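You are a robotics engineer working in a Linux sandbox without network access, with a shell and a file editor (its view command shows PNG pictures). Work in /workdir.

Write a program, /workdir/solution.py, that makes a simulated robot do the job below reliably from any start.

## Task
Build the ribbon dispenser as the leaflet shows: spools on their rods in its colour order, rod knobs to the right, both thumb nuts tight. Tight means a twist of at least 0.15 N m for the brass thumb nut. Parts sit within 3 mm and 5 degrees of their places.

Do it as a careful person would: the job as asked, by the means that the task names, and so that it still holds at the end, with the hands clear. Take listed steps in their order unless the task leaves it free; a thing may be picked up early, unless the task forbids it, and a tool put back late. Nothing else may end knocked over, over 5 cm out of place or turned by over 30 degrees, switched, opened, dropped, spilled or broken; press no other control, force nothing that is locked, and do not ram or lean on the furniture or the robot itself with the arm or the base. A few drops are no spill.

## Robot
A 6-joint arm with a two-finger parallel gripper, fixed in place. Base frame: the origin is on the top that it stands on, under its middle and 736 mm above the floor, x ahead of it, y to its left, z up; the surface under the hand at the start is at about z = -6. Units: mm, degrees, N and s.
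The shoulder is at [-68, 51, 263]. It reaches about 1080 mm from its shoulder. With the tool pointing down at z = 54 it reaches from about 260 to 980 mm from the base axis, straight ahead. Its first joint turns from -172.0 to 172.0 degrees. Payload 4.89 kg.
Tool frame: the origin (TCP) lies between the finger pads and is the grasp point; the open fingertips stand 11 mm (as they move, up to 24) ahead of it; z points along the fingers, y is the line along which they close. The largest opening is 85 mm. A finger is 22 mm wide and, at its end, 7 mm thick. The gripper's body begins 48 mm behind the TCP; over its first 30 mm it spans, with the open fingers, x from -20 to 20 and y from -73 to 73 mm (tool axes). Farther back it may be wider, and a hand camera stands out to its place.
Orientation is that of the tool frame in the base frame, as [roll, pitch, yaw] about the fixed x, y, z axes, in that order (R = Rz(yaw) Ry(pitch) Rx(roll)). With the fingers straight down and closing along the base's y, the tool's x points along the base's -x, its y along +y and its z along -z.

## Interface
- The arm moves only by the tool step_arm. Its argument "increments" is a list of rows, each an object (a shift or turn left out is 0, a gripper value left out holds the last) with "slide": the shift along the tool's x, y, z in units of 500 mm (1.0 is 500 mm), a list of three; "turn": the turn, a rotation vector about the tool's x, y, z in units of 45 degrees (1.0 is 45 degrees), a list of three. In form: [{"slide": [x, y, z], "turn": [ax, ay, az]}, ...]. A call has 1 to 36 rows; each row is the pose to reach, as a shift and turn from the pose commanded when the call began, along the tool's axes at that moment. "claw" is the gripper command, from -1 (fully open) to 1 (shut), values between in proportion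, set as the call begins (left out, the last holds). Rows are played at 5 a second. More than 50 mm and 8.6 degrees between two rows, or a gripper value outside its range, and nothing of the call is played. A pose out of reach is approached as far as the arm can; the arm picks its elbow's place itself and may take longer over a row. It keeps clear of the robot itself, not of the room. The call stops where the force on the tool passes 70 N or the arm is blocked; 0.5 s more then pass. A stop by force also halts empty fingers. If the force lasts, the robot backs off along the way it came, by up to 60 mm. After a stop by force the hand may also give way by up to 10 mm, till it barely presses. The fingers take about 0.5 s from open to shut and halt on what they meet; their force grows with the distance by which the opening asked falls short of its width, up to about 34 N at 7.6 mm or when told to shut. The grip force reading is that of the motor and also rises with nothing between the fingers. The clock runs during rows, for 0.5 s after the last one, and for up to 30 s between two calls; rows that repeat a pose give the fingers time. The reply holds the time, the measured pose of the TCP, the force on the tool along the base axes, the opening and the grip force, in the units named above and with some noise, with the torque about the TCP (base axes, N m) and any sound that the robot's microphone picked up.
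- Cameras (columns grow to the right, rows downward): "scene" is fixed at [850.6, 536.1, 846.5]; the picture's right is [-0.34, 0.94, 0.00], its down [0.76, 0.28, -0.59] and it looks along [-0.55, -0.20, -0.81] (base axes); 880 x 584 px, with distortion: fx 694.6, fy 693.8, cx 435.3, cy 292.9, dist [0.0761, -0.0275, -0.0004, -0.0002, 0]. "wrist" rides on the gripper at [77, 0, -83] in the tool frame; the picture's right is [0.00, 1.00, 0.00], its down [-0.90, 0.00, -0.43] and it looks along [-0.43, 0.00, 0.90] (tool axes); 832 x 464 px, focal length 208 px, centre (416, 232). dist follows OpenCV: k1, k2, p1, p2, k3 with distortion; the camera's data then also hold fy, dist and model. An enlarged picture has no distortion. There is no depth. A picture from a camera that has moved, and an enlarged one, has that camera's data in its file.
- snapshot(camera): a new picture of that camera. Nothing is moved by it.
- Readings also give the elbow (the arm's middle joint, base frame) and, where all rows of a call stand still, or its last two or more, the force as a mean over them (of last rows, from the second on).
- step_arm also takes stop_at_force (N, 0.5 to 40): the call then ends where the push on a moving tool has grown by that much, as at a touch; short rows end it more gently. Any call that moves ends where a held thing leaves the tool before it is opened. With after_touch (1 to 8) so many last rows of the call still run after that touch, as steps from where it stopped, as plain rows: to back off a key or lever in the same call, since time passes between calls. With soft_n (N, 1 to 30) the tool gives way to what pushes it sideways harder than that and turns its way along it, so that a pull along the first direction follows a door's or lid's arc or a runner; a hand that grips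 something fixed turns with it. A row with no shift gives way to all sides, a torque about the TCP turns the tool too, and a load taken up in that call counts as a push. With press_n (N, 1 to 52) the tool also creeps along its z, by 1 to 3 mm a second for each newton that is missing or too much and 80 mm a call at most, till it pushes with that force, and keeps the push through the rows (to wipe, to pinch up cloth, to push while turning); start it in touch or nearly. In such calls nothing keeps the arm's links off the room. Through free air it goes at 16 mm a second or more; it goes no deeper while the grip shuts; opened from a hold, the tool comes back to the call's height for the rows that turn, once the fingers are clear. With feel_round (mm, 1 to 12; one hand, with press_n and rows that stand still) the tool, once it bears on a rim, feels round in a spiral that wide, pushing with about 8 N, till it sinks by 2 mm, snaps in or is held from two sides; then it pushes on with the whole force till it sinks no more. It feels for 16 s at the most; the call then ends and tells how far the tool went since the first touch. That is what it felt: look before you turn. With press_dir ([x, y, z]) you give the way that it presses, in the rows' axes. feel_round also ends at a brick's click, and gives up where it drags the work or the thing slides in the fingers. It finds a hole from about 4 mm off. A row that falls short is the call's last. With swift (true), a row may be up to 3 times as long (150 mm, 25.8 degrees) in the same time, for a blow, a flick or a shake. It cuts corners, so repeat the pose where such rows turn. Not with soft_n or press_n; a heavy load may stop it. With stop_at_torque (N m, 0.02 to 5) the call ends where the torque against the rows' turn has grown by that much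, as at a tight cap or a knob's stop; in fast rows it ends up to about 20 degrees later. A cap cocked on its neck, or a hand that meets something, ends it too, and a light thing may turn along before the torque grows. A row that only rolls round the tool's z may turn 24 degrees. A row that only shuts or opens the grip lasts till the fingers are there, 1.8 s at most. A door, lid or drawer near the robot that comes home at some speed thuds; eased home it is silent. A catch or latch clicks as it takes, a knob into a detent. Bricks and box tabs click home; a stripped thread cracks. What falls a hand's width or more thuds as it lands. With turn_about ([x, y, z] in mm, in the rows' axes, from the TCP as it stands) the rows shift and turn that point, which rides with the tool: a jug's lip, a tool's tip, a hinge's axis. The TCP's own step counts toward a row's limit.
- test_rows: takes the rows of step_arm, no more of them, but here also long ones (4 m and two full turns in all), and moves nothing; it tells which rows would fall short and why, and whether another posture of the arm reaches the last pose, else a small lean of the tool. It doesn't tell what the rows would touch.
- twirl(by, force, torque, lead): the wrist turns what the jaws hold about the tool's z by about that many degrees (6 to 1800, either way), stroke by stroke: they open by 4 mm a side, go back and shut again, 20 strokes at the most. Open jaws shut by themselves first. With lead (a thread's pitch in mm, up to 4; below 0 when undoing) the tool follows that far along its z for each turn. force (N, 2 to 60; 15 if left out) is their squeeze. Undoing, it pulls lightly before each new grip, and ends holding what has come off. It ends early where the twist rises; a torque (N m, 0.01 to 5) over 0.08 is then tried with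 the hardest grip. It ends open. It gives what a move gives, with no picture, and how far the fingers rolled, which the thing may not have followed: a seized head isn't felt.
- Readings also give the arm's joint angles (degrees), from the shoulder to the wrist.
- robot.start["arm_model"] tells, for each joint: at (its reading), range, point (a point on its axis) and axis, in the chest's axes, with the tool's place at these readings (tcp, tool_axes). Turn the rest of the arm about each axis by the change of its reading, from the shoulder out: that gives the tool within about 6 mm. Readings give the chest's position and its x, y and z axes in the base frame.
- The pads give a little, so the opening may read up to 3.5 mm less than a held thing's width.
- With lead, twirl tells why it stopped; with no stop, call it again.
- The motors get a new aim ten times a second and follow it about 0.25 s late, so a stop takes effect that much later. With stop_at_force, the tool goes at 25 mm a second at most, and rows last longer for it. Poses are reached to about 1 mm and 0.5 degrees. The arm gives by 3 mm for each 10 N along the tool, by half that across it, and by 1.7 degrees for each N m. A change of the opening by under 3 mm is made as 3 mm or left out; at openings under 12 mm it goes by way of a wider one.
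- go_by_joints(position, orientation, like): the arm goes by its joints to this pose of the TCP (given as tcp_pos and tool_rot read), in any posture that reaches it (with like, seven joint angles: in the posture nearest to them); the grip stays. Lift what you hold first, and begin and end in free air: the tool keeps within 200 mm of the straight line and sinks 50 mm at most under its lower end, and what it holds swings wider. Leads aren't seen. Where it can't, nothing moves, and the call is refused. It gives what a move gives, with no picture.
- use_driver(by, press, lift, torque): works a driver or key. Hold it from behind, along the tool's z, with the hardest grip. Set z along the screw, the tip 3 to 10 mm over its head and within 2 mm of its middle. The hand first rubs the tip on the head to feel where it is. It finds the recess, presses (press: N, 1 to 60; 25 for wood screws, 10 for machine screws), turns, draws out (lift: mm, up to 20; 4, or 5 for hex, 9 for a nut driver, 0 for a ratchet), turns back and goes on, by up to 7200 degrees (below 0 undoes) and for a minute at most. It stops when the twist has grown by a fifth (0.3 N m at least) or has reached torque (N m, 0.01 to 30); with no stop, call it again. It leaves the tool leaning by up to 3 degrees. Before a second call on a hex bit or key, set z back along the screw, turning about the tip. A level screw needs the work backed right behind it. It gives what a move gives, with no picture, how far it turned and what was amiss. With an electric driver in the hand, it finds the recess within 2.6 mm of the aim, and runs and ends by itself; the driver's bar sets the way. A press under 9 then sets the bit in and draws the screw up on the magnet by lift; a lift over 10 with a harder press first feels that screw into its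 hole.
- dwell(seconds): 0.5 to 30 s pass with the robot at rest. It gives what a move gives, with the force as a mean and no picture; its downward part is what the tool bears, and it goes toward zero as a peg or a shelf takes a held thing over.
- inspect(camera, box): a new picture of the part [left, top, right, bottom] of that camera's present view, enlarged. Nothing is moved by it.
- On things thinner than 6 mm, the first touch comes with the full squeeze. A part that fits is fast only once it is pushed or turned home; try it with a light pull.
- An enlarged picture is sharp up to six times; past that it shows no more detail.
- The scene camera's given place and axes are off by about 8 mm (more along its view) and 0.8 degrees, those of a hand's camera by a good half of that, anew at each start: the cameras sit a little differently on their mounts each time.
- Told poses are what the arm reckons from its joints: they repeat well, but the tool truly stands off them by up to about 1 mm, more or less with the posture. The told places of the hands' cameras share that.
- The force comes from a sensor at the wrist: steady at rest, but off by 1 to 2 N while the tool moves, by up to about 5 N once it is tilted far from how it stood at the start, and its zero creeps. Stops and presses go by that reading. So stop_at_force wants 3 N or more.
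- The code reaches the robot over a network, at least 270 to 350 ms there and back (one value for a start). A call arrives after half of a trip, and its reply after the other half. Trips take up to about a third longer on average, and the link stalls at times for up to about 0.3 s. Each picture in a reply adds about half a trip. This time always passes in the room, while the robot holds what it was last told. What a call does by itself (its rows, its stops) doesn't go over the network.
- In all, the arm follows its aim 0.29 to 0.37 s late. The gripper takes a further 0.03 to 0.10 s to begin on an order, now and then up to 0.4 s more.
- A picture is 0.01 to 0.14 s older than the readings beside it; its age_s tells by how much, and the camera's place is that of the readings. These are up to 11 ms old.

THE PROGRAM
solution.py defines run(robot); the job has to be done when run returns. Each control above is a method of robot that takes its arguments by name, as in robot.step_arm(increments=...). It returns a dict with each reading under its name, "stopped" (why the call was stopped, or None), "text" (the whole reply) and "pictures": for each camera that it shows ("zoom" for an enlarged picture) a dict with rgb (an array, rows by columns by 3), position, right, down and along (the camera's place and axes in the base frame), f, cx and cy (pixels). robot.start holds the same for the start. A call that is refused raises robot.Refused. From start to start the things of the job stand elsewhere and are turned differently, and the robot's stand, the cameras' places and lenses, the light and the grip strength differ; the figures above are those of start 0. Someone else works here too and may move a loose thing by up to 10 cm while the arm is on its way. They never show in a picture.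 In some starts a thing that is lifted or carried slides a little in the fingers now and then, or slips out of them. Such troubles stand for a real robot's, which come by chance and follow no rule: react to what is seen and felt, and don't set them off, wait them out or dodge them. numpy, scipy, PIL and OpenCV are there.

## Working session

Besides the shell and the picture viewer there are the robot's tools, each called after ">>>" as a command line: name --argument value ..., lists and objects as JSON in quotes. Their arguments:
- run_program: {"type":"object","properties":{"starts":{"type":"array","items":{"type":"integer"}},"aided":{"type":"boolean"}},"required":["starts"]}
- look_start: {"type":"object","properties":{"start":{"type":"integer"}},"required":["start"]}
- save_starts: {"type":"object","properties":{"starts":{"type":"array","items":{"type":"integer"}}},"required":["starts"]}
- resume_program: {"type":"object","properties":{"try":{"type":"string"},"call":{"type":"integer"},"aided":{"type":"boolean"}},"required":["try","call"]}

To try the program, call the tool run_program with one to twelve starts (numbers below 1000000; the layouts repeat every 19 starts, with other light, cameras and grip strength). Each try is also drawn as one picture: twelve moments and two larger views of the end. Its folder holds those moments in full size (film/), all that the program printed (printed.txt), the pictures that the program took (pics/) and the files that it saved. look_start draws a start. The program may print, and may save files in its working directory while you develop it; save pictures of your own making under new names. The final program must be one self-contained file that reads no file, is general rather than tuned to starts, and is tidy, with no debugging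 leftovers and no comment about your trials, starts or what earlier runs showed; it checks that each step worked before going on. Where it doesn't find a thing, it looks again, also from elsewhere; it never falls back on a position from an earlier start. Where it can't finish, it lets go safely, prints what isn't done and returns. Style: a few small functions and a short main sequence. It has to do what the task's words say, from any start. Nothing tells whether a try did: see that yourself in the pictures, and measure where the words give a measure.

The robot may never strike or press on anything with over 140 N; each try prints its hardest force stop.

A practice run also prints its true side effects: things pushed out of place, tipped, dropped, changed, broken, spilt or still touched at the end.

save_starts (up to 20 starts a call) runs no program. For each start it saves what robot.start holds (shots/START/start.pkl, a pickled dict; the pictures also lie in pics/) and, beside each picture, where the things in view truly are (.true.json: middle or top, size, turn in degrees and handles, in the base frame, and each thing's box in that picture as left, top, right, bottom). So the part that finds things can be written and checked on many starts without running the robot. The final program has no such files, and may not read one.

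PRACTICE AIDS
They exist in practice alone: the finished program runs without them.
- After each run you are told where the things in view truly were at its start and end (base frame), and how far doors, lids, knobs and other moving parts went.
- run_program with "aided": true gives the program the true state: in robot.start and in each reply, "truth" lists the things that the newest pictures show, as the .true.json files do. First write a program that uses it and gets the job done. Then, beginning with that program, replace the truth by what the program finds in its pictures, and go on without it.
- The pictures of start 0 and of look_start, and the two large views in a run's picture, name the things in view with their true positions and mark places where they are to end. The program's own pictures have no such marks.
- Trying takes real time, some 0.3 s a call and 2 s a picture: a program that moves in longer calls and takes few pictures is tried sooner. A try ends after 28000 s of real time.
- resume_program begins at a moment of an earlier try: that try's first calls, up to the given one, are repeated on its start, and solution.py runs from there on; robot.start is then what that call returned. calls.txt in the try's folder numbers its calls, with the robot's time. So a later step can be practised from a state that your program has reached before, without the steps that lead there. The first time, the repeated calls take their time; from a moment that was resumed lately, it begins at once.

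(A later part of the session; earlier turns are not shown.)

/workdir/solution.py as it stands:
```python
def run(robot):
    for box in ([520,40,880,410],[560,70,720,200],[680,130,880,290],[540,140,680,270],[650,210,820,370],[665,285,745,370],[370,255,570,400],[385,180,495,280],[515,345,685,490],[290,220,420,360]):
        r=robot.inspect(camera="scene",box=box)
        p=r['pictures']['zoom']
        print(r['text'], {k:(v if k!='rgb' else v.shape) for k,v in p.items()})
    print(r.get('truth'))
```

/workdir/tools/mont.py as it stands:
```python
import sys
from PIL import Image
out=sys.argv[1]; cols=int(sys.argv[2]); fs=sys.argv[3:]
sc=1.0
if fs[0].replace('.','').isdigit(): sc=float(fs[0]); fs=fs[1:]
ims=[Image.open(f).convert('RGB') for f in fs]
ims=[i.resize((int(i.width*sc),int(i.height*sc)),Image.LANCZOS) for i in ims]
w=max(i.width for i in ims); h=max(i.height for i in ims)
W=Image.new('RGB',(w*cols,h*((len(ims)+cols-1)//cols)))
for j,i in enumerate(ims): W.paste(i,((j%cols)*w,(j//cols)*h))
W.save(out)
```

View /tmp/a.png

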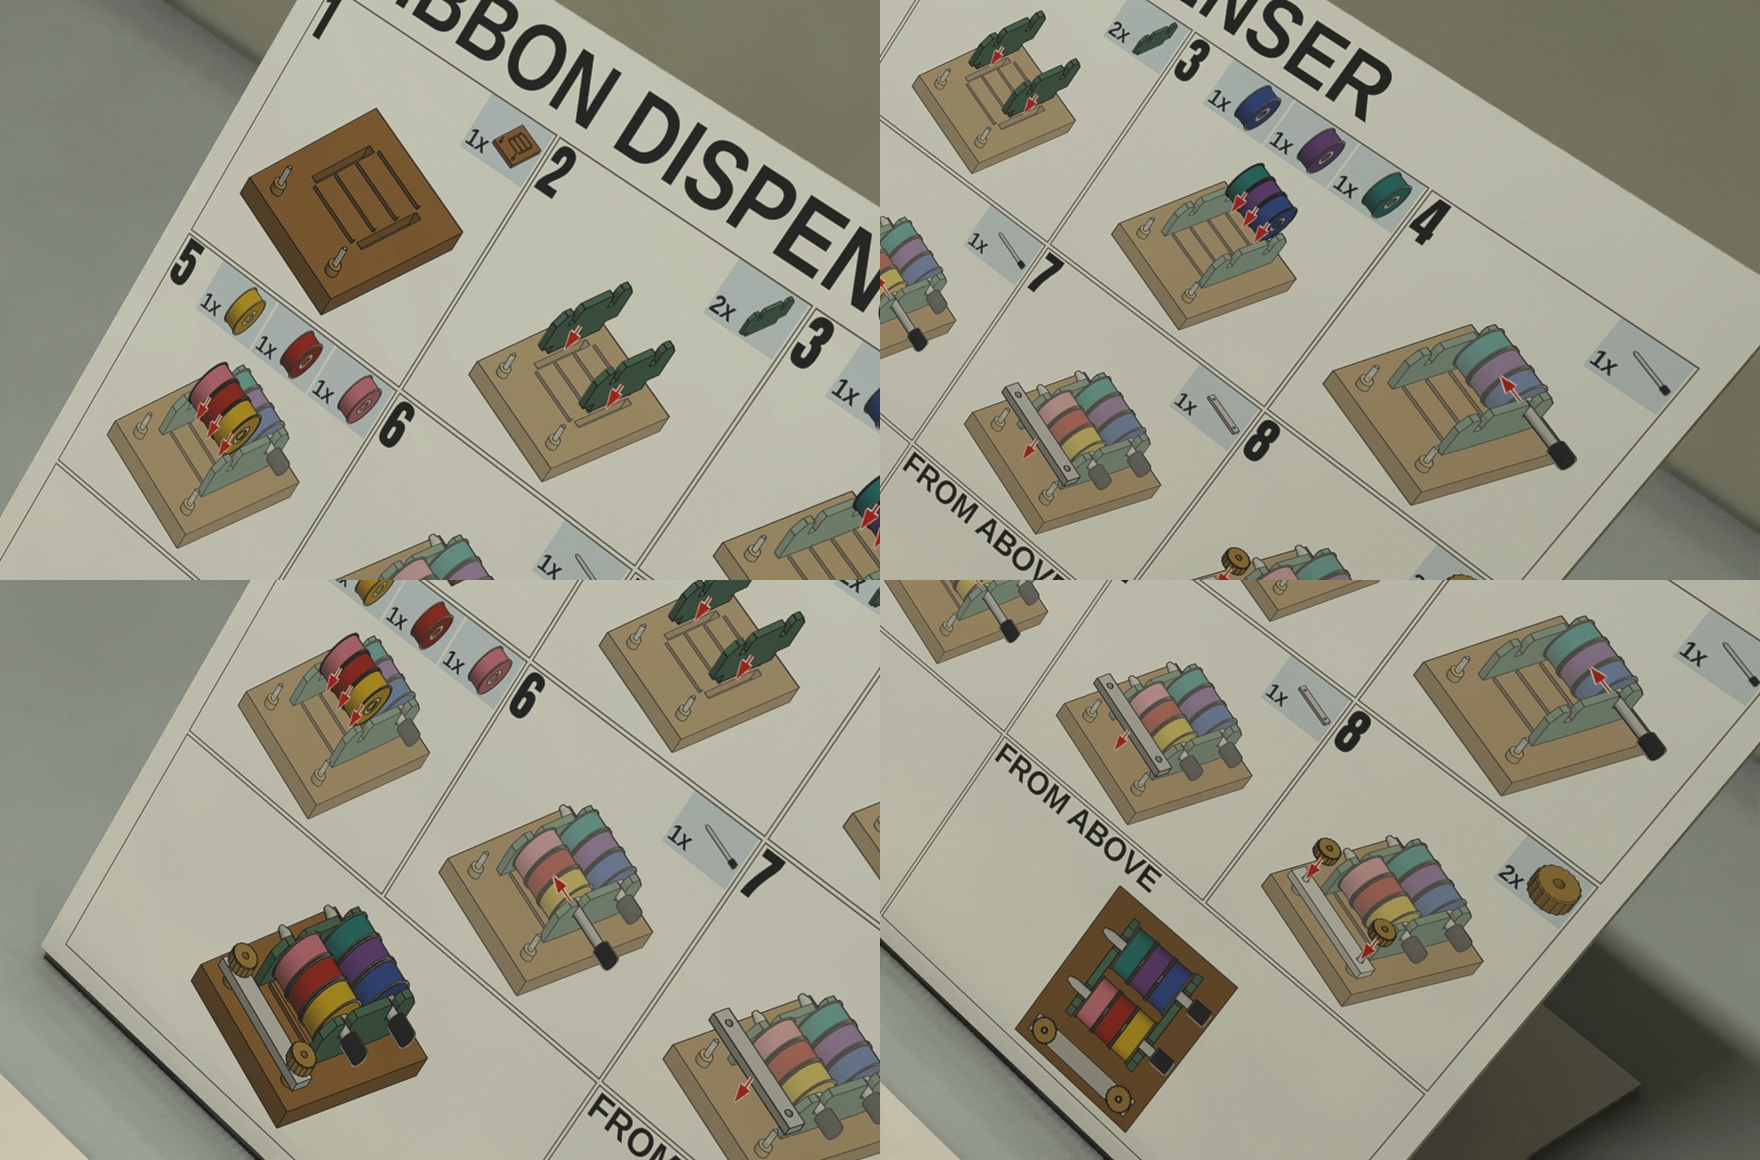

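View /tmp/b.png

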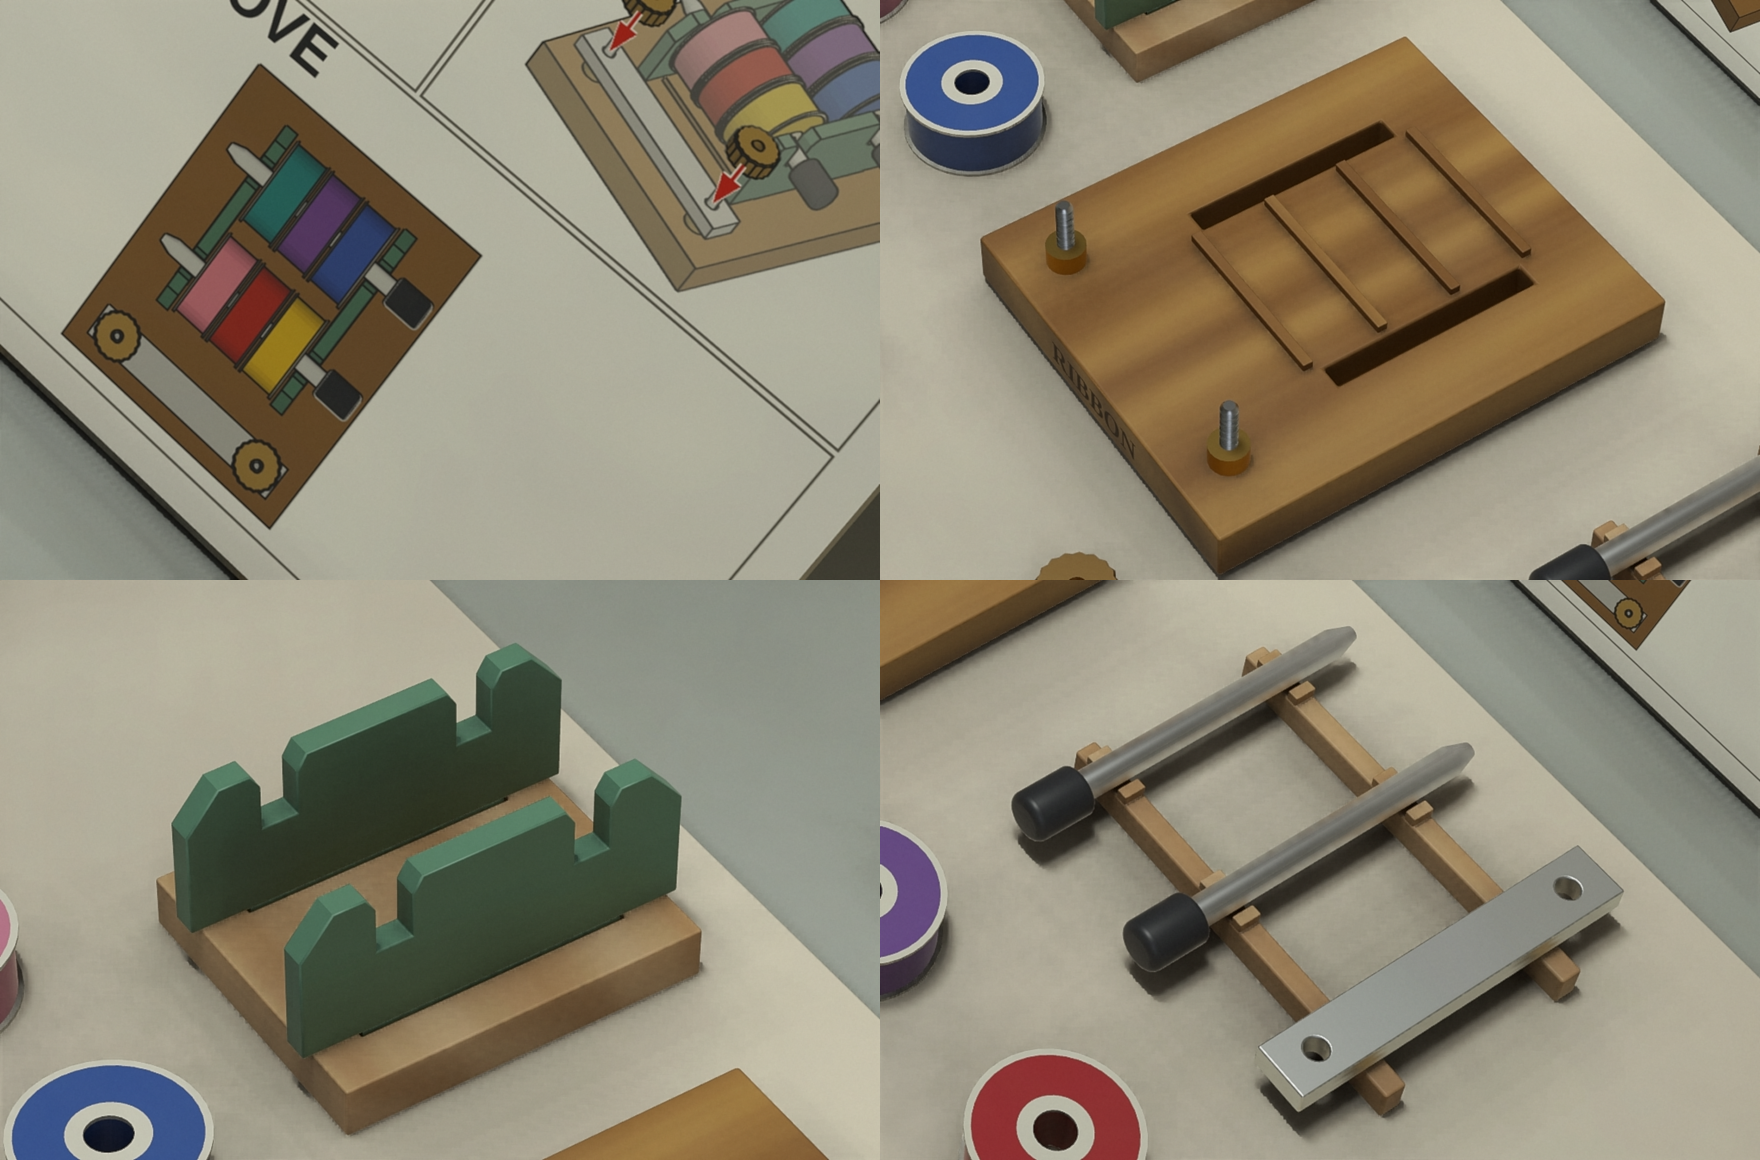

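View /workdir/runs/002_start1/film.png

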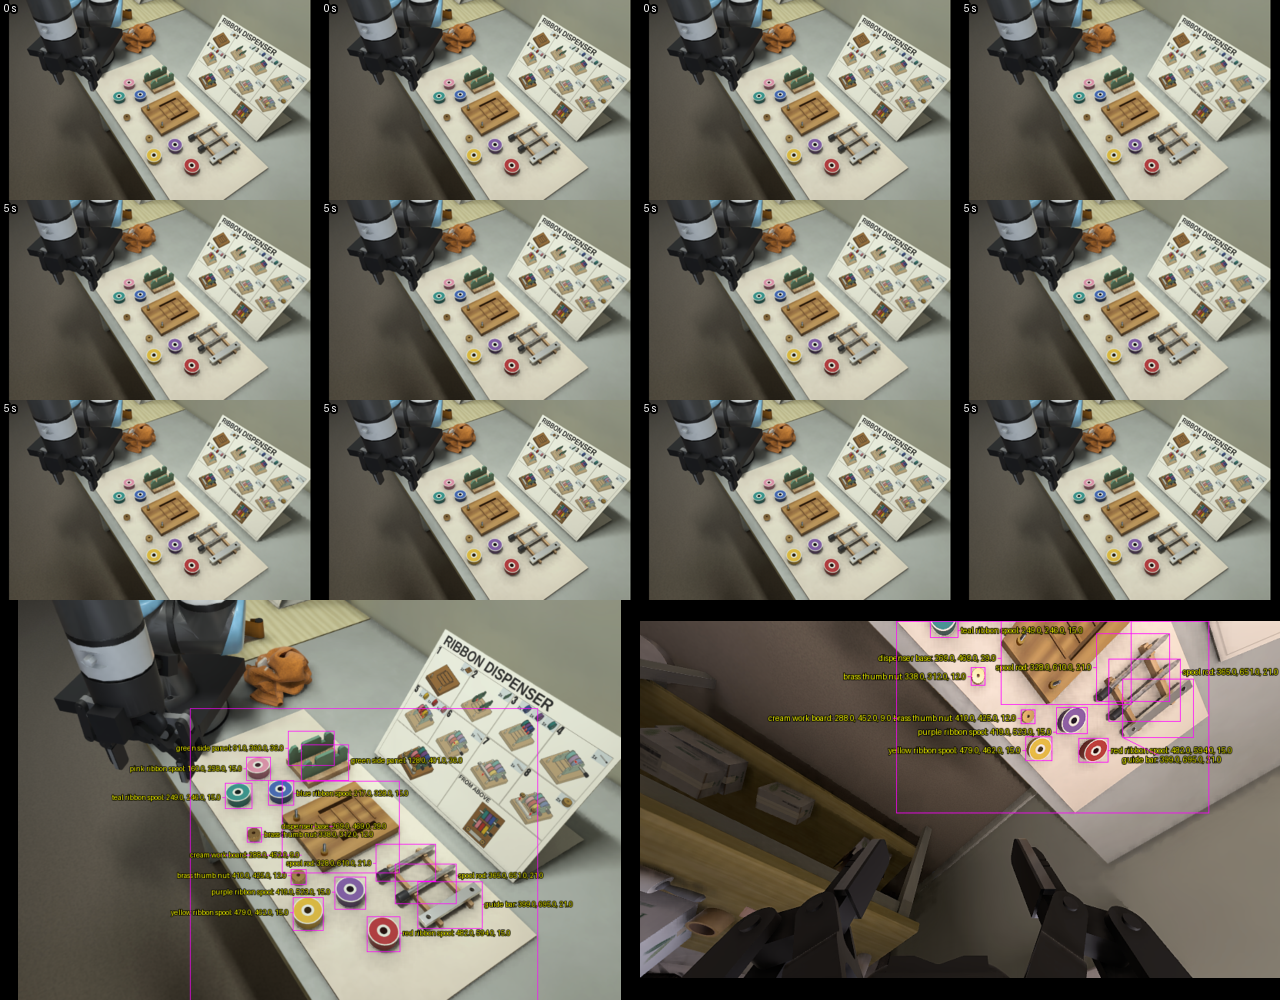

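```bash
cd /workdir; cat > /tmp/rel2.py <<'E'
import pickle, json, numpy as np
for i in range(19):
    s=pickle.load(open(f'shots/{i}/start.pkl','rb'))
    t=json.load(open(f'shots/{i}/pics/000_scene.true.json'))['things']
    print(i,[ (x['name'][:5],x['centre'],x['tilt'],x['foot_top_z']) for x in t if 'teal' in x['name'] or 'pink' in x['name'] or 'guide' in x['name']], sorted({x['name'] for x in t if 'ribbon' not in x['name']}))
E
python3 /tmp/rel2.py; cat runs/002_start1/printed.txt | head -5
```

```text
0 [('pink ', [192.0, 251.0, 11.0], 0, [0.0, 22.0]), ('teal ', [338.0, 204.0, 11.0], 0, [0.0, 22.0]), ('guide', [473.0, 663.0, 17.0], 0, [12.0, 21.0])] ['brass thumb nut', 'cream work board', 'dispenser base', 'green side panel', 'guide bar', 'leaflet', 'spool rod']
1 [('pink ', [160.0, 258.0, 15.0], 0, [4.0, 26.0]), ('teal ', [249.0, 246.0, 15.0], 0, [4.0, 26.0]), ('guide', [399.0, 695.0, 21.0], 0, [16.0, 25.0])] ['brass thumb nut', 'cream work board', 'dispenser base', 'green side panel', 'guide bar', 'spool rod']
2 [('pink ', [194.0, 252.0, 16.0], 0, [5.0, 27.0]), ('teal ', [294.0, 173.0, 16.0], 0, [5.0, 27.0]), ('guide', [469.0, 667.0, 21.0], 0, [17.0, 26.0])] ['brass thumb nut', 'cream work board', 'dispenser base', 'green side panel', 'guide bar', 'spool rod']
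3 [('pink ', [305.0, 57.0, 15.0], 0, [4.0, 26.0]), ('teal ', [404.0, -55.0, 15.0], 0, [4.0, 26.0]), ('guide', [784.0, 195.0, 21.0], 0, [16.0, 25.0])] ['brass thumb nut', 'green side panel', 'guide bar', 'spool rod']
4 [('pink ', [131.0, 277.0, 11.0], 0, [0.0, 22.0]), ('teal ', [285.0, 259.0, 11.0], 0, [0.0, 22.0]), ('guide', [341.0, 729.0, 16.0], 0, [12.0, 21.0])] ['brass thumb nut', 'cream work board', 'dispenser base', 'green side panel', 'guide bar', 'spool rod']
5 [('pink ', [151.0, 271.0, 16.0], 0, [5.0, 27.0]), ('teal ', [333.0, 267.0, 15.0], 13, [-2.0, 33.0]), ('guide', [390.0, 708.0, 21.0], 0, [17.0, 26.0])] ['brass thumb nut', 'cream work board', 'dispenser base', 'green side panel', 'guide bar', 'leaflet', 'spool rod']
6 [('pink ', [155.0, 272.0, 13.0], 0, [2.0, 24.0]), ('teal ', [294.0, 243.0, 13.0], 0, [2.0, 24.0]), ('guide', [365.0, 724.0, 18.0], 0, [14.0, 23.0])] ['brass thumb nut', 'cream work board', 'dispenser base', 'green side panel', 'guide bar', 'spool rod']
7 [('pink ', [242.0, -170.0, 13.0], 0, [2.0, 24.0]), ('teal ', [217.0, -297.0, 13.0], 0, [2.0, 24.0]), ('guide', [654.0, -450.0, 19.0], 0, [14.0, 23.0])] ['brass thumb nut', 'cream work board', 'dispenser base', 'green side panel', 'guide bar', 'leaflet', 'spool rod']
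8 [('pink ', [320.0, 76.0, 8.0], 0, [-3.0, 19.0]), ('teal ', [413.0, -44.0, 8.0], 0, [-3.0, 19.0]), ('guide', [802.0, 201.0, 14.0], 0, [9.0, 18.0])] ['brass thumb nut', 'green side panel', 'guide bar', 'spool rod']
9 [('pink ', [141.0, 277.0, 8.0], 0, [-3.0, 19.0]), ('teal ', [299.0, 242.0, 6.0], 10, [-11.0, 23.0]), ('guide', [352.0, 728.0, 13.0], 0, [9.0, 18.0])] ['brass thumb nut', 'cream work board', 'dispenser base', 'green side panel', 'guide bar', 'spool rod']
10 [('pink ', [309.0, 79.0, 13.0], 0, [2.0, 24.0]), ('teal ', [420.0, -55.0, 12.0], 11, [-5.0, 28.0]), ('guide', [782.0, 236.0, 19.0], 0, [14.0, 23.0])] ['brass thumb nut', 'cream work board', 'dispenser base', 'green side panel', 'guide bar', 'leaflet', 'spool rod']
11 [('pink ', [146.0, 262.0, 16.0], 0, [5.0, 27.0]), ('teal ', [327.0, 290.0, 16.0], 0, [5.0, 27.0]), ('guide', [381.0, 701.0, 21.0], 0, [17.0, 26.0])] ['brass thumb nut', 'cream work board', 'dispenser base', 'green side panel', 'guide bar', 'spool rod']
12 [('pink ', [171.0, 250.0, 9.0], 0, [-2.0, 20.0]), ('teal ', [296.0, 170.0, 7.0], 10, [-9.0, 23.0]), ('guide', [414.0, 685.0, 14.0], 0, [10.0, 19.0])] ['brass thumb nut', 'cream work board', 'dispenser base', 'green side panel', 'guide bar', 'spool rod']
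13 [('pink ', [321.0, 31.0, 10.0], 0, [-1.0, 21.0]), ('teal ', [422.0, -60.0, 10.0], 0, [-1.0, 21.0]), ('guide', [810.0, 127.0, 16.0], 0, [11.0, 20.0])] ['brass thumb nut', 'green side panel', 'guide bar', 'leaflet', 'spool rod']
14 [('pink ', [197.0, 247.0, 12.0], 0, [1.0, 23.0]), ('teal ', [327.0, 168.0, 10.0], 10, [-7.0, 27.0]), ('guide', [489.0, 651.0, 17.0], 0, [13.0, 22.0])] ['brass thumb nut', 'cream work board', 'dispenser base', 'green side panel', 'guide bar', 'leaflet', 'spool rod']
15 [('pink ', [317.0, 73.0, 14.0], 0, [3.0, 25.0]), ('teal ', [438.0, -62.0, 12.0], 10, [-4.0, 29.0]), ('guide', [791.0, 227.0, 19.0], 0, [15.0, 24.0])] ['brass thumb nut', 'cream work board', 'dispenser base', 'green side panel', 'guide bar', 'leaflet', 'spool rod']
16 [('pink ', [319.0, 60.0, 15.0], 0, [4.0, 26.0]), ('teal ', [415.0, -84.0, 14.0], 11, [-2.0, 30.0]), ('guide', [807.0, 165.0, 21.0], 0, [16.0, 25.0])] ['brass thumb nut', 'cream work board', 'dispenser base', 'green side panel', 'guide bar', 'leaflet', 'spool rod']
17 [('pink ', [277.0, 4.0, 15.0], 0, [4.0, 26.0]), ('teal ', [281.0, -139.0, 14.0], 11, [-2.0, 30.0]), ('guide', [771.0, 74.0, 20.0], 0, [16.0, 25.0])] ['brass thumb nut', 'cream work board', 'dispenser base', 'green side panel', 'guide bar', 'leaflet', 'spool rod']
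18 [('pink ', [189.0, 242.0, 10.0], 0, [-1.0, 21.0]), ('teal ', [324.0, 223.0, 10.0], 0, [-1.0, 21.0]), ('guide', [484.0, 643.0, 16.0], 0, [11.0, 20.0])] ['brass thumb nut', 'cream work board', 'dispenser base', 'green side panel', 'guide bar', 'spool rod']
1.58 times; it has an f, cx and cy of its own {'position': array([897.7, 599.6, 788.3]), 'right': array([-0.259 ,  0.9659,  0.    ]), 'down': array([ 0.6989,  0.1874, -0.6902]), 'along': array([-0.6667, -0.1787, -0.7236]), 'f': 1161.4, 'cx': 184.4, 'cy': 395.6, 'age_s': 0.1, 'rgb': (580, 880, 3)}
4.49 times; it has an f, cx and cy of its own {'position': array([897.7, 599.6, 788.3]), 'right': array([-0.259 ,  0.9659,  0.    ]), 'down': array([ 0.6989,  0.1874, -0.6902]), 'along': array([-0.6667, -0.1787, -0.7236]), 'f': 3302.0, 'cx': -469.0, 'cy': 992.4, 'age_s': 0.086, 'rgb': (580, 880, 3)}
3.66 times; it has an f, cx and cy of its own {'position': array([897.7, 599.6, 788.3]), 'right': array([-0.259 ,  0.9659,  0.    ]), 'down': array([ 0.6989,  0.1874, -0.6902]), 'along': array([-0.6667, -0.1787, -0.7236]), 'f': 2693.5, 'cx': -733.0, 'cy': 590.2, 'age_s': 0.051, 'rgb': (580, 880, 3)}
4.48 times; it has an f, cx and cy of its own {'position': array([897.7, 599.6, 788.3]), 'right': array([-0.259 ,  0.9659,  0.    ]), 'down': array([ 0.6989,  0.1874, -0.6902]), 'along': array([-0.6667, -0.1787, -0.7236]), 'f': 3295.9, 'cx': -337.0, 'cy': 682.1, 'age_s': 0.057, 'rgb': (580, 880, 3)}
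3.65 times; it has an f, cx and cy of its own {'position': array([897.7, 599.6, 788.3]), 'right': array([-0.259 ,  0.9659,  0.    ]), 'down': array([ 0.6989,  0.1874, -0.6902]), 'along': array([-0.6667, -0.1787, -0.7236]), 'f': 2684.0, 'cx': -638.1, 'cy': 300.4, 'age_s': 0.073, 'rgb': (580, 880, 3)}
```

```bash
cd /workdir; cat > tools/explib.py <<'E'
import numpy as np, time, pickle
from scipy.spatial.transform import Rotation as Rot
def pose(r):
    return np.array(r['tcp_pos'],float), Rot.from_euler('xyz',r['tool_rot'],degrees=True).as_matrix()
def Rz(a): return Rot.from_euler('z',a,degrees=True).as_matrix()
def Ry(a): return Rot.from_euler('y',a,degrees=True).as_matrix()
DOWN=np.diag([1.,-1,-1])
class Arm:
    def __init__(s,robot):
        s.r=robot; s.last=robot.start
        t=robot.start.get('truth')
        if t:
            b=[x for x in t if 'dispenser' in x['name']][0]
            s.O=np.array([*b['centre'][:2],b['foot_top_z'][0]]); s.yaw=b['yaw']; s.W=Rz(s.yaw)
    def w(s,*p): return s.O+s.W@np.array(p,float)
    def ori(s,head,lean=0): return s.W@Rz(head)@DOWN@Ry(lean)
    def move(s,p,R=None,step=40,ang=8,hold=0,**kw):
        p0,R0=pose(s.last)
        if R is None: R=R0
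        d=R0.T@(np.array(p)-p0); rv=np.degrees(Rot.from_matrix(R0.T@R).as_rotvec())
        n=int(max(1,np.ceil(np.linalg.norm(d)/step),np.ceil(np.linalg.norm(rv)/ang)))
        rows=[{'slide':list(d*k/n/500),'turn':list(rv*k/n/45)} for k in list(range(1,n+1))+[n]*hold]
        t=time.time()
        s.last=s.r.step_arm(increments=rows,**kw)
        p1,R1=pose(s.last)
        print('move n',n,'err',np.round(p1-p,2),np.round(np.degrees(Rot.from_matrix(R1@R.T).as_rotvec()),2),'F',s.last['ft_force'],'op',s.last['opening'],s.last['finger_force'],'j',s.last['joint angles'],s.last['stopped'],'t',s.last['time'],'real %.1f'%(time.time()-t),list(s.last['pictures']))
        return s.last
E
cat tools/explib.py > solution.py; cat >> solution.py <<'E'
def run(robot):
    a=Arm(robot); log=[]
    def shot(box=None,cam='wrist'):
        t=time.time()
        r=robot.snapshot(camera=cam) if box is None else robot.inspect(camera=cam,box=box)
        p=dict(list(r['pictures'].values())[0]); p['pose']=pose(a.last); log.append(p)
        print(len(log)-1,r['text'],list(r.keys()),time.time()-t,p['rgb'].shape)
    a.move(a.w(0,-40,200),a.ori(180)); print(a.last['text']); shot(); shot([280,90,552,242]); shot(cam='scene')
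    a.move(a.w(0,-40,200),a.ori(180))
    a.move(a.w(60,0,100),a.ori(180)); shot(); shot([256,40,576,220]); shot(cam='scene')
    a.move(a.w(0,50,100),a.ori(270)); shot(); shot([256,20,576,240]); shot(cam='scene'); shot([380,30,700,330],'scene')
    a.move(a.w(0,-50,100),a.ori(180));
    a.move(a.w(0,-50,100),a.ori(90)); shot(); shot([256,20,576,240]); shot([300,30,660,360],'scene')
    a.move(a.w(0,-100,100),a.ori(150,0),claw=0); shot();  shot([260,60,620,400],'scene')
    a.move(a.w(0,-100,100),a.ori(237,0),claw=0.5); shot();  shot([260,60,620,400],'scene')
    a.move(a.w(-170,80,130),a.ori(270,0),claw=1); shot(); shot([256,20,576,240]); 
    a.move(a.w(-250,60,130),a.ori(180,0),claw=-1); shot(); shot([256,160,576,340]); 
    a.move(a.w(200,50,130),a.ori(180,0),claw=-0.5); shot(); shot([256,80,576,300]); 
    a.move(a.w(200,20,100),a.ori(90,0),claw=-1); shot(); shot([256,40,576,260]); 
    pickle.dump(log,open('log.pkl','wb'))
E
```

```text
(no output)
```

>>> run_program --starts '[1]' --aided true

```text
start 1: the program ran to its end; ended at 48 s after 37 calls; force stops 0; side effects: none; picture: runs/003_start1/film.png
truly, at the start (base frame, mm): green side panel middle [91.0, 360.0, 36.0], turned 48.0 degrees; green side panel middle [128.0, 401.0, 36.0], turned 48.0 degrees; spool rod middle [328.0, 610.0, 21.0], turned -132.0 degrees; spool rod middle [365.0, 651.0, 21.0], turned -132.0 degrees; pink ribbon spool middle [160.0, 258.0, 15.0], turned 48.0 degrees; red ribbon spool middle [482.0, 594.0, 15.0], turned 48.0 degrees; yellow ribbon spool middle [479.0, 462.0, 15.0], turned 48.0 degrees; teal ribbon spool middle [249.0, 246.0, 15.0], turned -18.0 degrees; purple ribbon spool middle [419.0, 523.0, 15.0], turned 48.0 degrees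; blue ribbon spool middle [217.0, 328.0, 15.0], turned 48.0 degrees; guide bar middle [399.0, 695.0, 21.0], turned 138.0 degrees; brass thumb nut middle [338.0, 312.0, 12.0], turned -66.0 degrees; brass thumb nut middle [410.0, 425.0, 12.0], turned -107.0 degrees; dispenser base middle [269.0, 469.0, 29.0], turned 48.0 degrees; cream work board middle [288.0, 452.0, 9.0], turned 48.0 degrees
truly, at the end (base frame, mm): green side panel middle [128.0, 401.0, 36.0], turned 48.0 degrees; spool rod middle [328.0, 610.0, 21.0], turned -132.0 degrees; spool rod middle [365.0, 651.0, 21.0], turned -132.0 degrees; pink ribbon spool middle [160.0, 258.0, 15.0], turned 48.0 degrees; red ribbon spool middle [482.0, 594.0, 15.0], turned 48.0 degrees; yellow ribbon spool middle [479.0, 462.0, 15.0], turned 48.0 degrees; teal ribbon spool middle [249.0, 246.0, 15.0], turned -18.0 degrees; purple ribbon spool middle [419.0, 523.0, 15.0], turned 48.0 degrees; blue ribbon spool middle [217.0, 328.0, 15.0], turned 48.0 degrees; guide bar middle [399.0, 695.0, 21.0], turned 138.0 degrees; brass thumb nut middle [338.0, 312.0, 12.0], turned -66.0 degrees; brass thumb nut middle [410.0, 425.0, 12.0], turned -107.0 degrees; dispenser base middle [269.0, 469.0, 29.0], turned 48.0 degrees; cream work board middle [288.0, 452.0, 9.0], turned 48.0 degrees; leaflet middle [100.0, 713.0, 131.0], turned 47.0 degrees
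 3)
move n 8 err [-0.31 -0.99  0.1 ] [ 0.1   0.03 -0.3 ] F [-0.3, 0.5, 0.3] op 43.0 0.1 j [38.9, 19.5, 0.0, 124.6, 144.2, 89.9, 21.2] None t 25.8 real 1.4 []
13 taken ['stopped', 'text', 'taken', 'truth', 'pictures'] 0.6474921703338623 (464, 832, 3)
14 1.71 times; it has an f, cx and cy of its own ['stopped', 'text', '1.71 times; it has an f, cx and cy of its own', 'truth', 'pictures'] 0.8921604156494141 (580, 880, 3)
move n 11 err [-0.91  0.71  0.5 ] [-0.04 -0.22  0.3 ] F [0.8, 0.0, 0.1] op 21.3 0.1 j [39.3, 19.6, 0.0, 124.4, 144.1, 90.2, -66.1] None t 30.0 real 2.1 []
15 taken ['stopped', 'text', 'taken', 'truth', 'pictures'] 0.67106032371521 (464, 832, 3)
16 1.71 times; it has an f, cx and cy of its own ['stopped', 'text', '1.71 times; it has an f, cx and cy of its own', 'truth', 'pictures'] 0.95395827293396 (580, 880, 3)
move n 7 err [ 0.2  0.1 -0.2] [-0.42 -0.16 -0.1 ] F [0.9, -0.3, -0.1] op 0.0 29.5 j [65.3, 4.9, 0.0, 137.4, 142.0, 90.3, -72.6] None t 33.5 real 1.7 []
17 taken ['stopped', 'text', 'taken', 'truth', 'pictures'] 1.0355215072631836 (464, 832, 3)
18 2.11 times; it has an f, cx and cy of its own ['stopped', 'text', '2.11 times; it has an f, cx and cy of its own', 'truth', 'pictures'] 0.833806037902832 (464, 832, 3)
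move n 12 err [ 0.47 -0.46 -0.6 ] [0.34 0.23 0.1 ] F [0.1, 0.1, -1.1] op 84.7 0.1 j [65.6, -6.4, 0.0, 148.8, 142.6, 89.6, 17.6] None t 38.0 real 1.9 []
19 taken ['stopped', 'text', 'taken', 'truth', 'pictures'] 0.6500179767608643 (464, 832, 3)
20 2.58 times; it has an f, cx and cy of its own ['stopped', 'text', '2.58 times; it has an f, cx and cy of its own', 'truth', 'pictures'] 0.6390018463134766 (464, 832, 3)
move n 12 err [ 0.53  0.11 -0.5 ] [-0.01  0.14  0.2 ] F [-0.2, 0.5, -0.6] op 64.0 0.1 j [54.1, 40.5, 0.0, 81.9, 122.4, 89.9, 5.9] None t 42.4 real 2.0 []
21 taken ['stopped', 'text', 'taken', 'truth', 'pictures'] 0.6403024196624756 (464, 832, 3)
22 2.11 times; it has an f, cx and cy of its own ['stopped', 'text', '2.11 times; it has an f, cx and cy of its own', 'truth', 'pictures'] 0.6577074527740479 (464, 832, 3)
move n 12 err [0.04 0.09 0.3 ] [-0.28 -0.01 -0.5 ] F [0.8, 1.3, -0.4] op 84.7 0.1 j [51.7, 41.9, 0.0, 84.4, 126.1, 90.2, 94.2] None t 46.8 real 1.8 []
23 taken ['stopped', 'text', 'taken', 'truth', 'pictures'] 0.885033369064331 (464, 832, 3)
24 2.11 times; it has an f, cx and cy of its own ['stopped', 'text', '2.11 times; it has an f, cx and cy of its own', 'truth', 'pictures'] 0.6740412712097168 (464, 832, 3)
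```

```bash
cd /workdir; d=$(ls -d runs/* | tail -1); cat $d/printed.txt; ls $d $d/pics
```

```text
move n 8 err [-0.53  0.17  0.2 ] [ 0.07 -0.07  0.1 ] F [0.6, 0.7, 0.9] op 85.0 0.0 j [46.2, 9.6, 0.0, 117.4, 127.1, 90.0, -1.9] None t 2.5 real 1.3 []
time: 2.5
tcp_pos: [298.2, 442.4, 204.2]
tool_rot: [-180.0, 0.1, -131.9]
ft_force: [0.6, 0.7, 0.9]
ft_torque: [-0.11, 0.1, 0.01]
opening: 85.0
finger_force: 0.0
joint angles: [46.2, 9.6, 0.0, 117.4, 127.1, 90.0, -1.9]
elbow: [104.1, 55.9, 682.0]
joints allow a turn about the tool's z of: [170.0, -170.0]
chest position: [-0.1, -0.0, 263.1]
chest axes: [[1.0, 0.0001, 0.0], [-0.0001, 1.0, 0.0], [0.0, 0.0, 1.0]]
0 taken ['stopped', 'text', 'taken', 'truth', 'pictures'] 0.8103265762329102 (464, 832, 3)
1 3.05 times; it has an f, cx and cy of its own ['stopped', 'text', '3.05 times; it has an f, cx and cy of its own', 'truth', 'pictures'] 0.7021548748016357 (464, 832, 3)
2 taken ['stopped', 'text', 'taken', 'truth', 'pictures'] 0.9529860019683838 (584, 880, 3)
move n 1 err [0.67 0.37 0.3 ] [0.14 0.01 0.  ] F [0.5, 0.7, 0.2] op 85.0 0.0 j [46.1, 9.6, 0.0, 117.3, 127.1, 89.9, -2.0] None t 5.5 real 0.8 []
move n 4 err [-0.95 -0.59 -1.  ] [-0.29  0.13  0.1 ] F [0.8, 0.1, 0.6] op 85.0 0.1 j [50.6, 27.5, 0.0, 111.2, 138.4, 90.0, 2.5] None t 7.3 real 1.0 []
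3 taken ['stopped', 'text', 'taken', 'truth', 'pictures'] 0.6645703315734863 (464, 832, 3)
4 2.58 times; it has an f, cx and cy of its own ['stopped', 'text', '2.58 times; it has an f, cx and cy of its own', 'truth', 'pictures'] 0.68013596534729 (464, 832, 3)
5 taken ['stopped', 'text', 'taken', 'truth', 'pictures'] 1.0024466514587402 (584, 880, 3)
move n 12 err [ 0.46 -0.06 -0.1 ] [ 0.16 -0.28 -0.2 ] F [0.6, 0.3, 0.9] op 85.0 0.0 j [56.5, 23.5, 0.0, 118.1, 141.8, 90.2, -81.3] None t 12.3 real 1.8 []
6 taken ['stopped', 'text', 'taken', 'truth', 'pictures'] 0.735145092010498 (464, 832, 3)
7 2.11 times; it has an f, cx and cy of its own ['stopped', 'text', '2.11 times; it has an f, cx and cy of its own', 'truth', 'pictures'] 0.6717054843902588 (464, 832, 3)
8 taken ['stopped', 'text', 'taken', 'truth', 'pictures'] 1.0403807163238525 (584, 880, 3)
9 1.95 times; it has an f, cx and cy of its own ['stopped', 'text', '1.95 times; it has an f, cx and cy of its own', 'truth', 'pictures'] 0.9306271076202393 (580, 880, 3)
move n 12 err [0.64 0.46 0.3 ] [-0.08  0.21 -0.1 ] F [0.0, 0.8, 0.2] op 85.0 0.0 j [45.0, 20.5, 0.0, 122.7, 143.1, 89.9, -3.0] None t 18.1 real 1.8 []
move n 12 err [ 0.04  0.26 -0.1 ] [0.13 0.15 0.2 ] F [0.7, 0.3, 0.2] op 85.0 0.1 j [44.9, 20.5, 0.0, 123.0, 143.4, 89.8, 86.7] None t 21.4 real 1.8 []
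10 taken ['stopped', 'text', 'taken', 'truth', 'pictures'] 1.0023095607757568 (464, 832, 3)
11 2.11 times; it has an f, cx and cy of its own ['stopped', 'text', '2.11 times; it has an f, cx and cy of its own', 'truth', 'pictures'] 0.6393344402313232 (464, 832, 3)
12 1.77 times; it has an f, cx and cy of its own ['stopped', 'text', '1.77 times; it has an f, cx and cy of its own', 'truth', 'pictures'] 0.8581502437591553 (580, 880, 3)
move n 8 err [-0.31 -0.99  0.1 ] [ 0.1   0.03 -0.3 ] F [-0.3, 0.5, 0.3] op 43.0 0.1 j [38.9, 19.5, 0.0, 124.6, 144.2, 89.9, 21.2] None t 25.8 real 1.4 []
13 taken ['stopped', 'text', 'taken', 'truth', 'pictures'] 0.6474921703338623 (464, 832, 3)
14 1.71 times; it has an f, cx and cy of its own ['stopped', 'text', '1.71 times; it has an f, cx and cy of its own', 'truth', 'pictures'] 0.8921604156494141 (580, 880, 3)
move n 11 err [-0.91  0.71  0.5 ] [-0.04 -0.22  0.3 ] F [0.8, 0.0, 0.1] op 21.3 0.1 j [39.3, 19.6, 0.0, 124.4, 144.1, 90.2, -66.1] None t 30.0 real 2.1 []
15 taken ['stopped', 'text', 'taken', 'truth', 'pictures'] 0.67106032371521 (464, 832, 3)
16 1.71 times; it has an f, cx and cy of its own ['stopped', 'text', '1.71 times; it has an f, cx and cy of its own', 'truth', 'pictures'] 0.95395827293396 (580, 880, 3)
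move n 7 err [ 0.2  0.1 -0.2] [-0.42 -0.16 -0.1 ] F [0.9, -0.3, -0.1] op 0.0 29.5 j [65.3, 4.9, 0.0, 137.4, 142.0, 90.3, -72.6] None t 33.5 real 1.7 []
17 taken ['stopped', 'text', 'taken', 'truth', 'pictures'] 1.0355215072631836 (464, 832, 3)
18 2.11 times; it has an f, cx and cy of its own ['stopped', 'text', '2.11 times; it has an f, cx and cy of its own', 'truth', 'pictures'] 0.833806037902832 (464, 832, 3)
move n 12 err [ 0.47 -0.46 -0.6 ] [0.34 0.23 0.1 ] F [0.1, 0.1, -1.1] op 84.7 0.1 j [65.6, -6.4, 0.0, 148.8, 142.6, 89.6, 17.6] None t 38.0 real 1.9 []
19 taken ['stopped', 'text', 'taken', 'truth', 'pictures'] 0.6500179767608643 (464, 832, 3)
20 2.58 times; it has an f, cx and cy of its own ['stopped', 'text', '2.58 times; it has an f, cx and cy of its own', 'truth', 'pictures'] 0.6390018463134766 (464, 832, 3)
move n 12 err [ 0.53  0.11 -0.5 ] [-0.01  0.14  0.2 ] F [-0.2, 0.5, -0.6] op 64.0 0.1 j [54.1, 40.5, 0.0, 81.9, 122.4, 89.9, 5.9] None t 42.4 real 2.0 []
21 taken ['stopped', 'text', 'taken', 'truth', 'pictures'] 0.6403024196624756 (464, 832, 3)
22 2.11 times; it has an f, cx and cy of its own ['stopped', 'text', '2.11 times; it has an f, cx and cy of its own', 'truth', 'pictures'] 0.6577074527740479 (464, 832, 3)
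move n 12 err [0.04 0.09 0.3 ] [-0.28 -0.01 -0.5 ] F [0.8, 1.3, -0.4] op 84.7 0.1 j [51.7, 41.9, 0.0, 84.4, 126.1, 90.2, 94.2] None t 46.8 real 1.8 []
23 taken ['stopped', 'text', 'taken', 'truth', 'pictures'] 0.885033369064331 (464, 832, 3)
24 2.11 times; it has an f, cx and cy of its own ['stopped', 'text', '2.11 times; it has an f, cx and cy of its own', 'truth', 'pictures'] 0.6740412712097168 (464, 832, 3)
runs/003_start1:
calls.txt
film
film.png
log.pkl
pics
printed.txt
solution.py

runs/003_start1/pics:
000_scene.json
000_scene.png
000_wrist.json
000_wrist.png
002_wrist.json
002_wrist.png
003_zoom.json
003_zoom.png
004_scene.json
004_scene.png
007_wrist.json
007_wrist.png
008_zoom.json
008_zoom.png
009_scene.json
009_scene.png
011_wrist.json
011_wrist.png
012_zoom.json
012_zoom.png
013_scene.json
013_scene.png
014_zoom.json
014_zoom.png
018_wrist.json
018_wrist.png
019_zoom.json
019_zoom.png
020_zoom.json
020_zoom.png
022_wrist.json
022_wrist.png
023_zoom.json
023_zoom.png
026_wrist.json
026_wrist.png
027_zoom.json
027_zoom.png
030_wrist.json
030_wrist.png
031_zoom.json
031_zoom.png
033_wrist.json
033_wrist.png
034_zoom.json
034_zoom.png
037_wrist.json
037_wrist.png
038_zoom.json
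038_zoom.png
041_wrist.json
041_wrist.png
042_zoom.json
042_zoom.png
```

```bash
cd /workdir/runs/003_start1/pics; M="python3 /workdir/tools/mont.py"; $M /tmp/a.png 2 002_wrist.png 003_zoom.png 007_wrist.png 008_zoom.png 011_wrist.png 012_zoom.png 018_wrist.png 019_zoom.png; $M /tmp/b.png 2 009_scene.png 013_scene.png 014_zoom.png 020_zoom.png 023_zoom.png 027_zoom.png; $M /tmp/c.png 2 030_wrist.png 031_zoom.png 033_wrist.png 034_zoom.png 037_wrist.png 038_zoom.png 026_wrist.png 042_zoom.png
```

```text
(no output)
```

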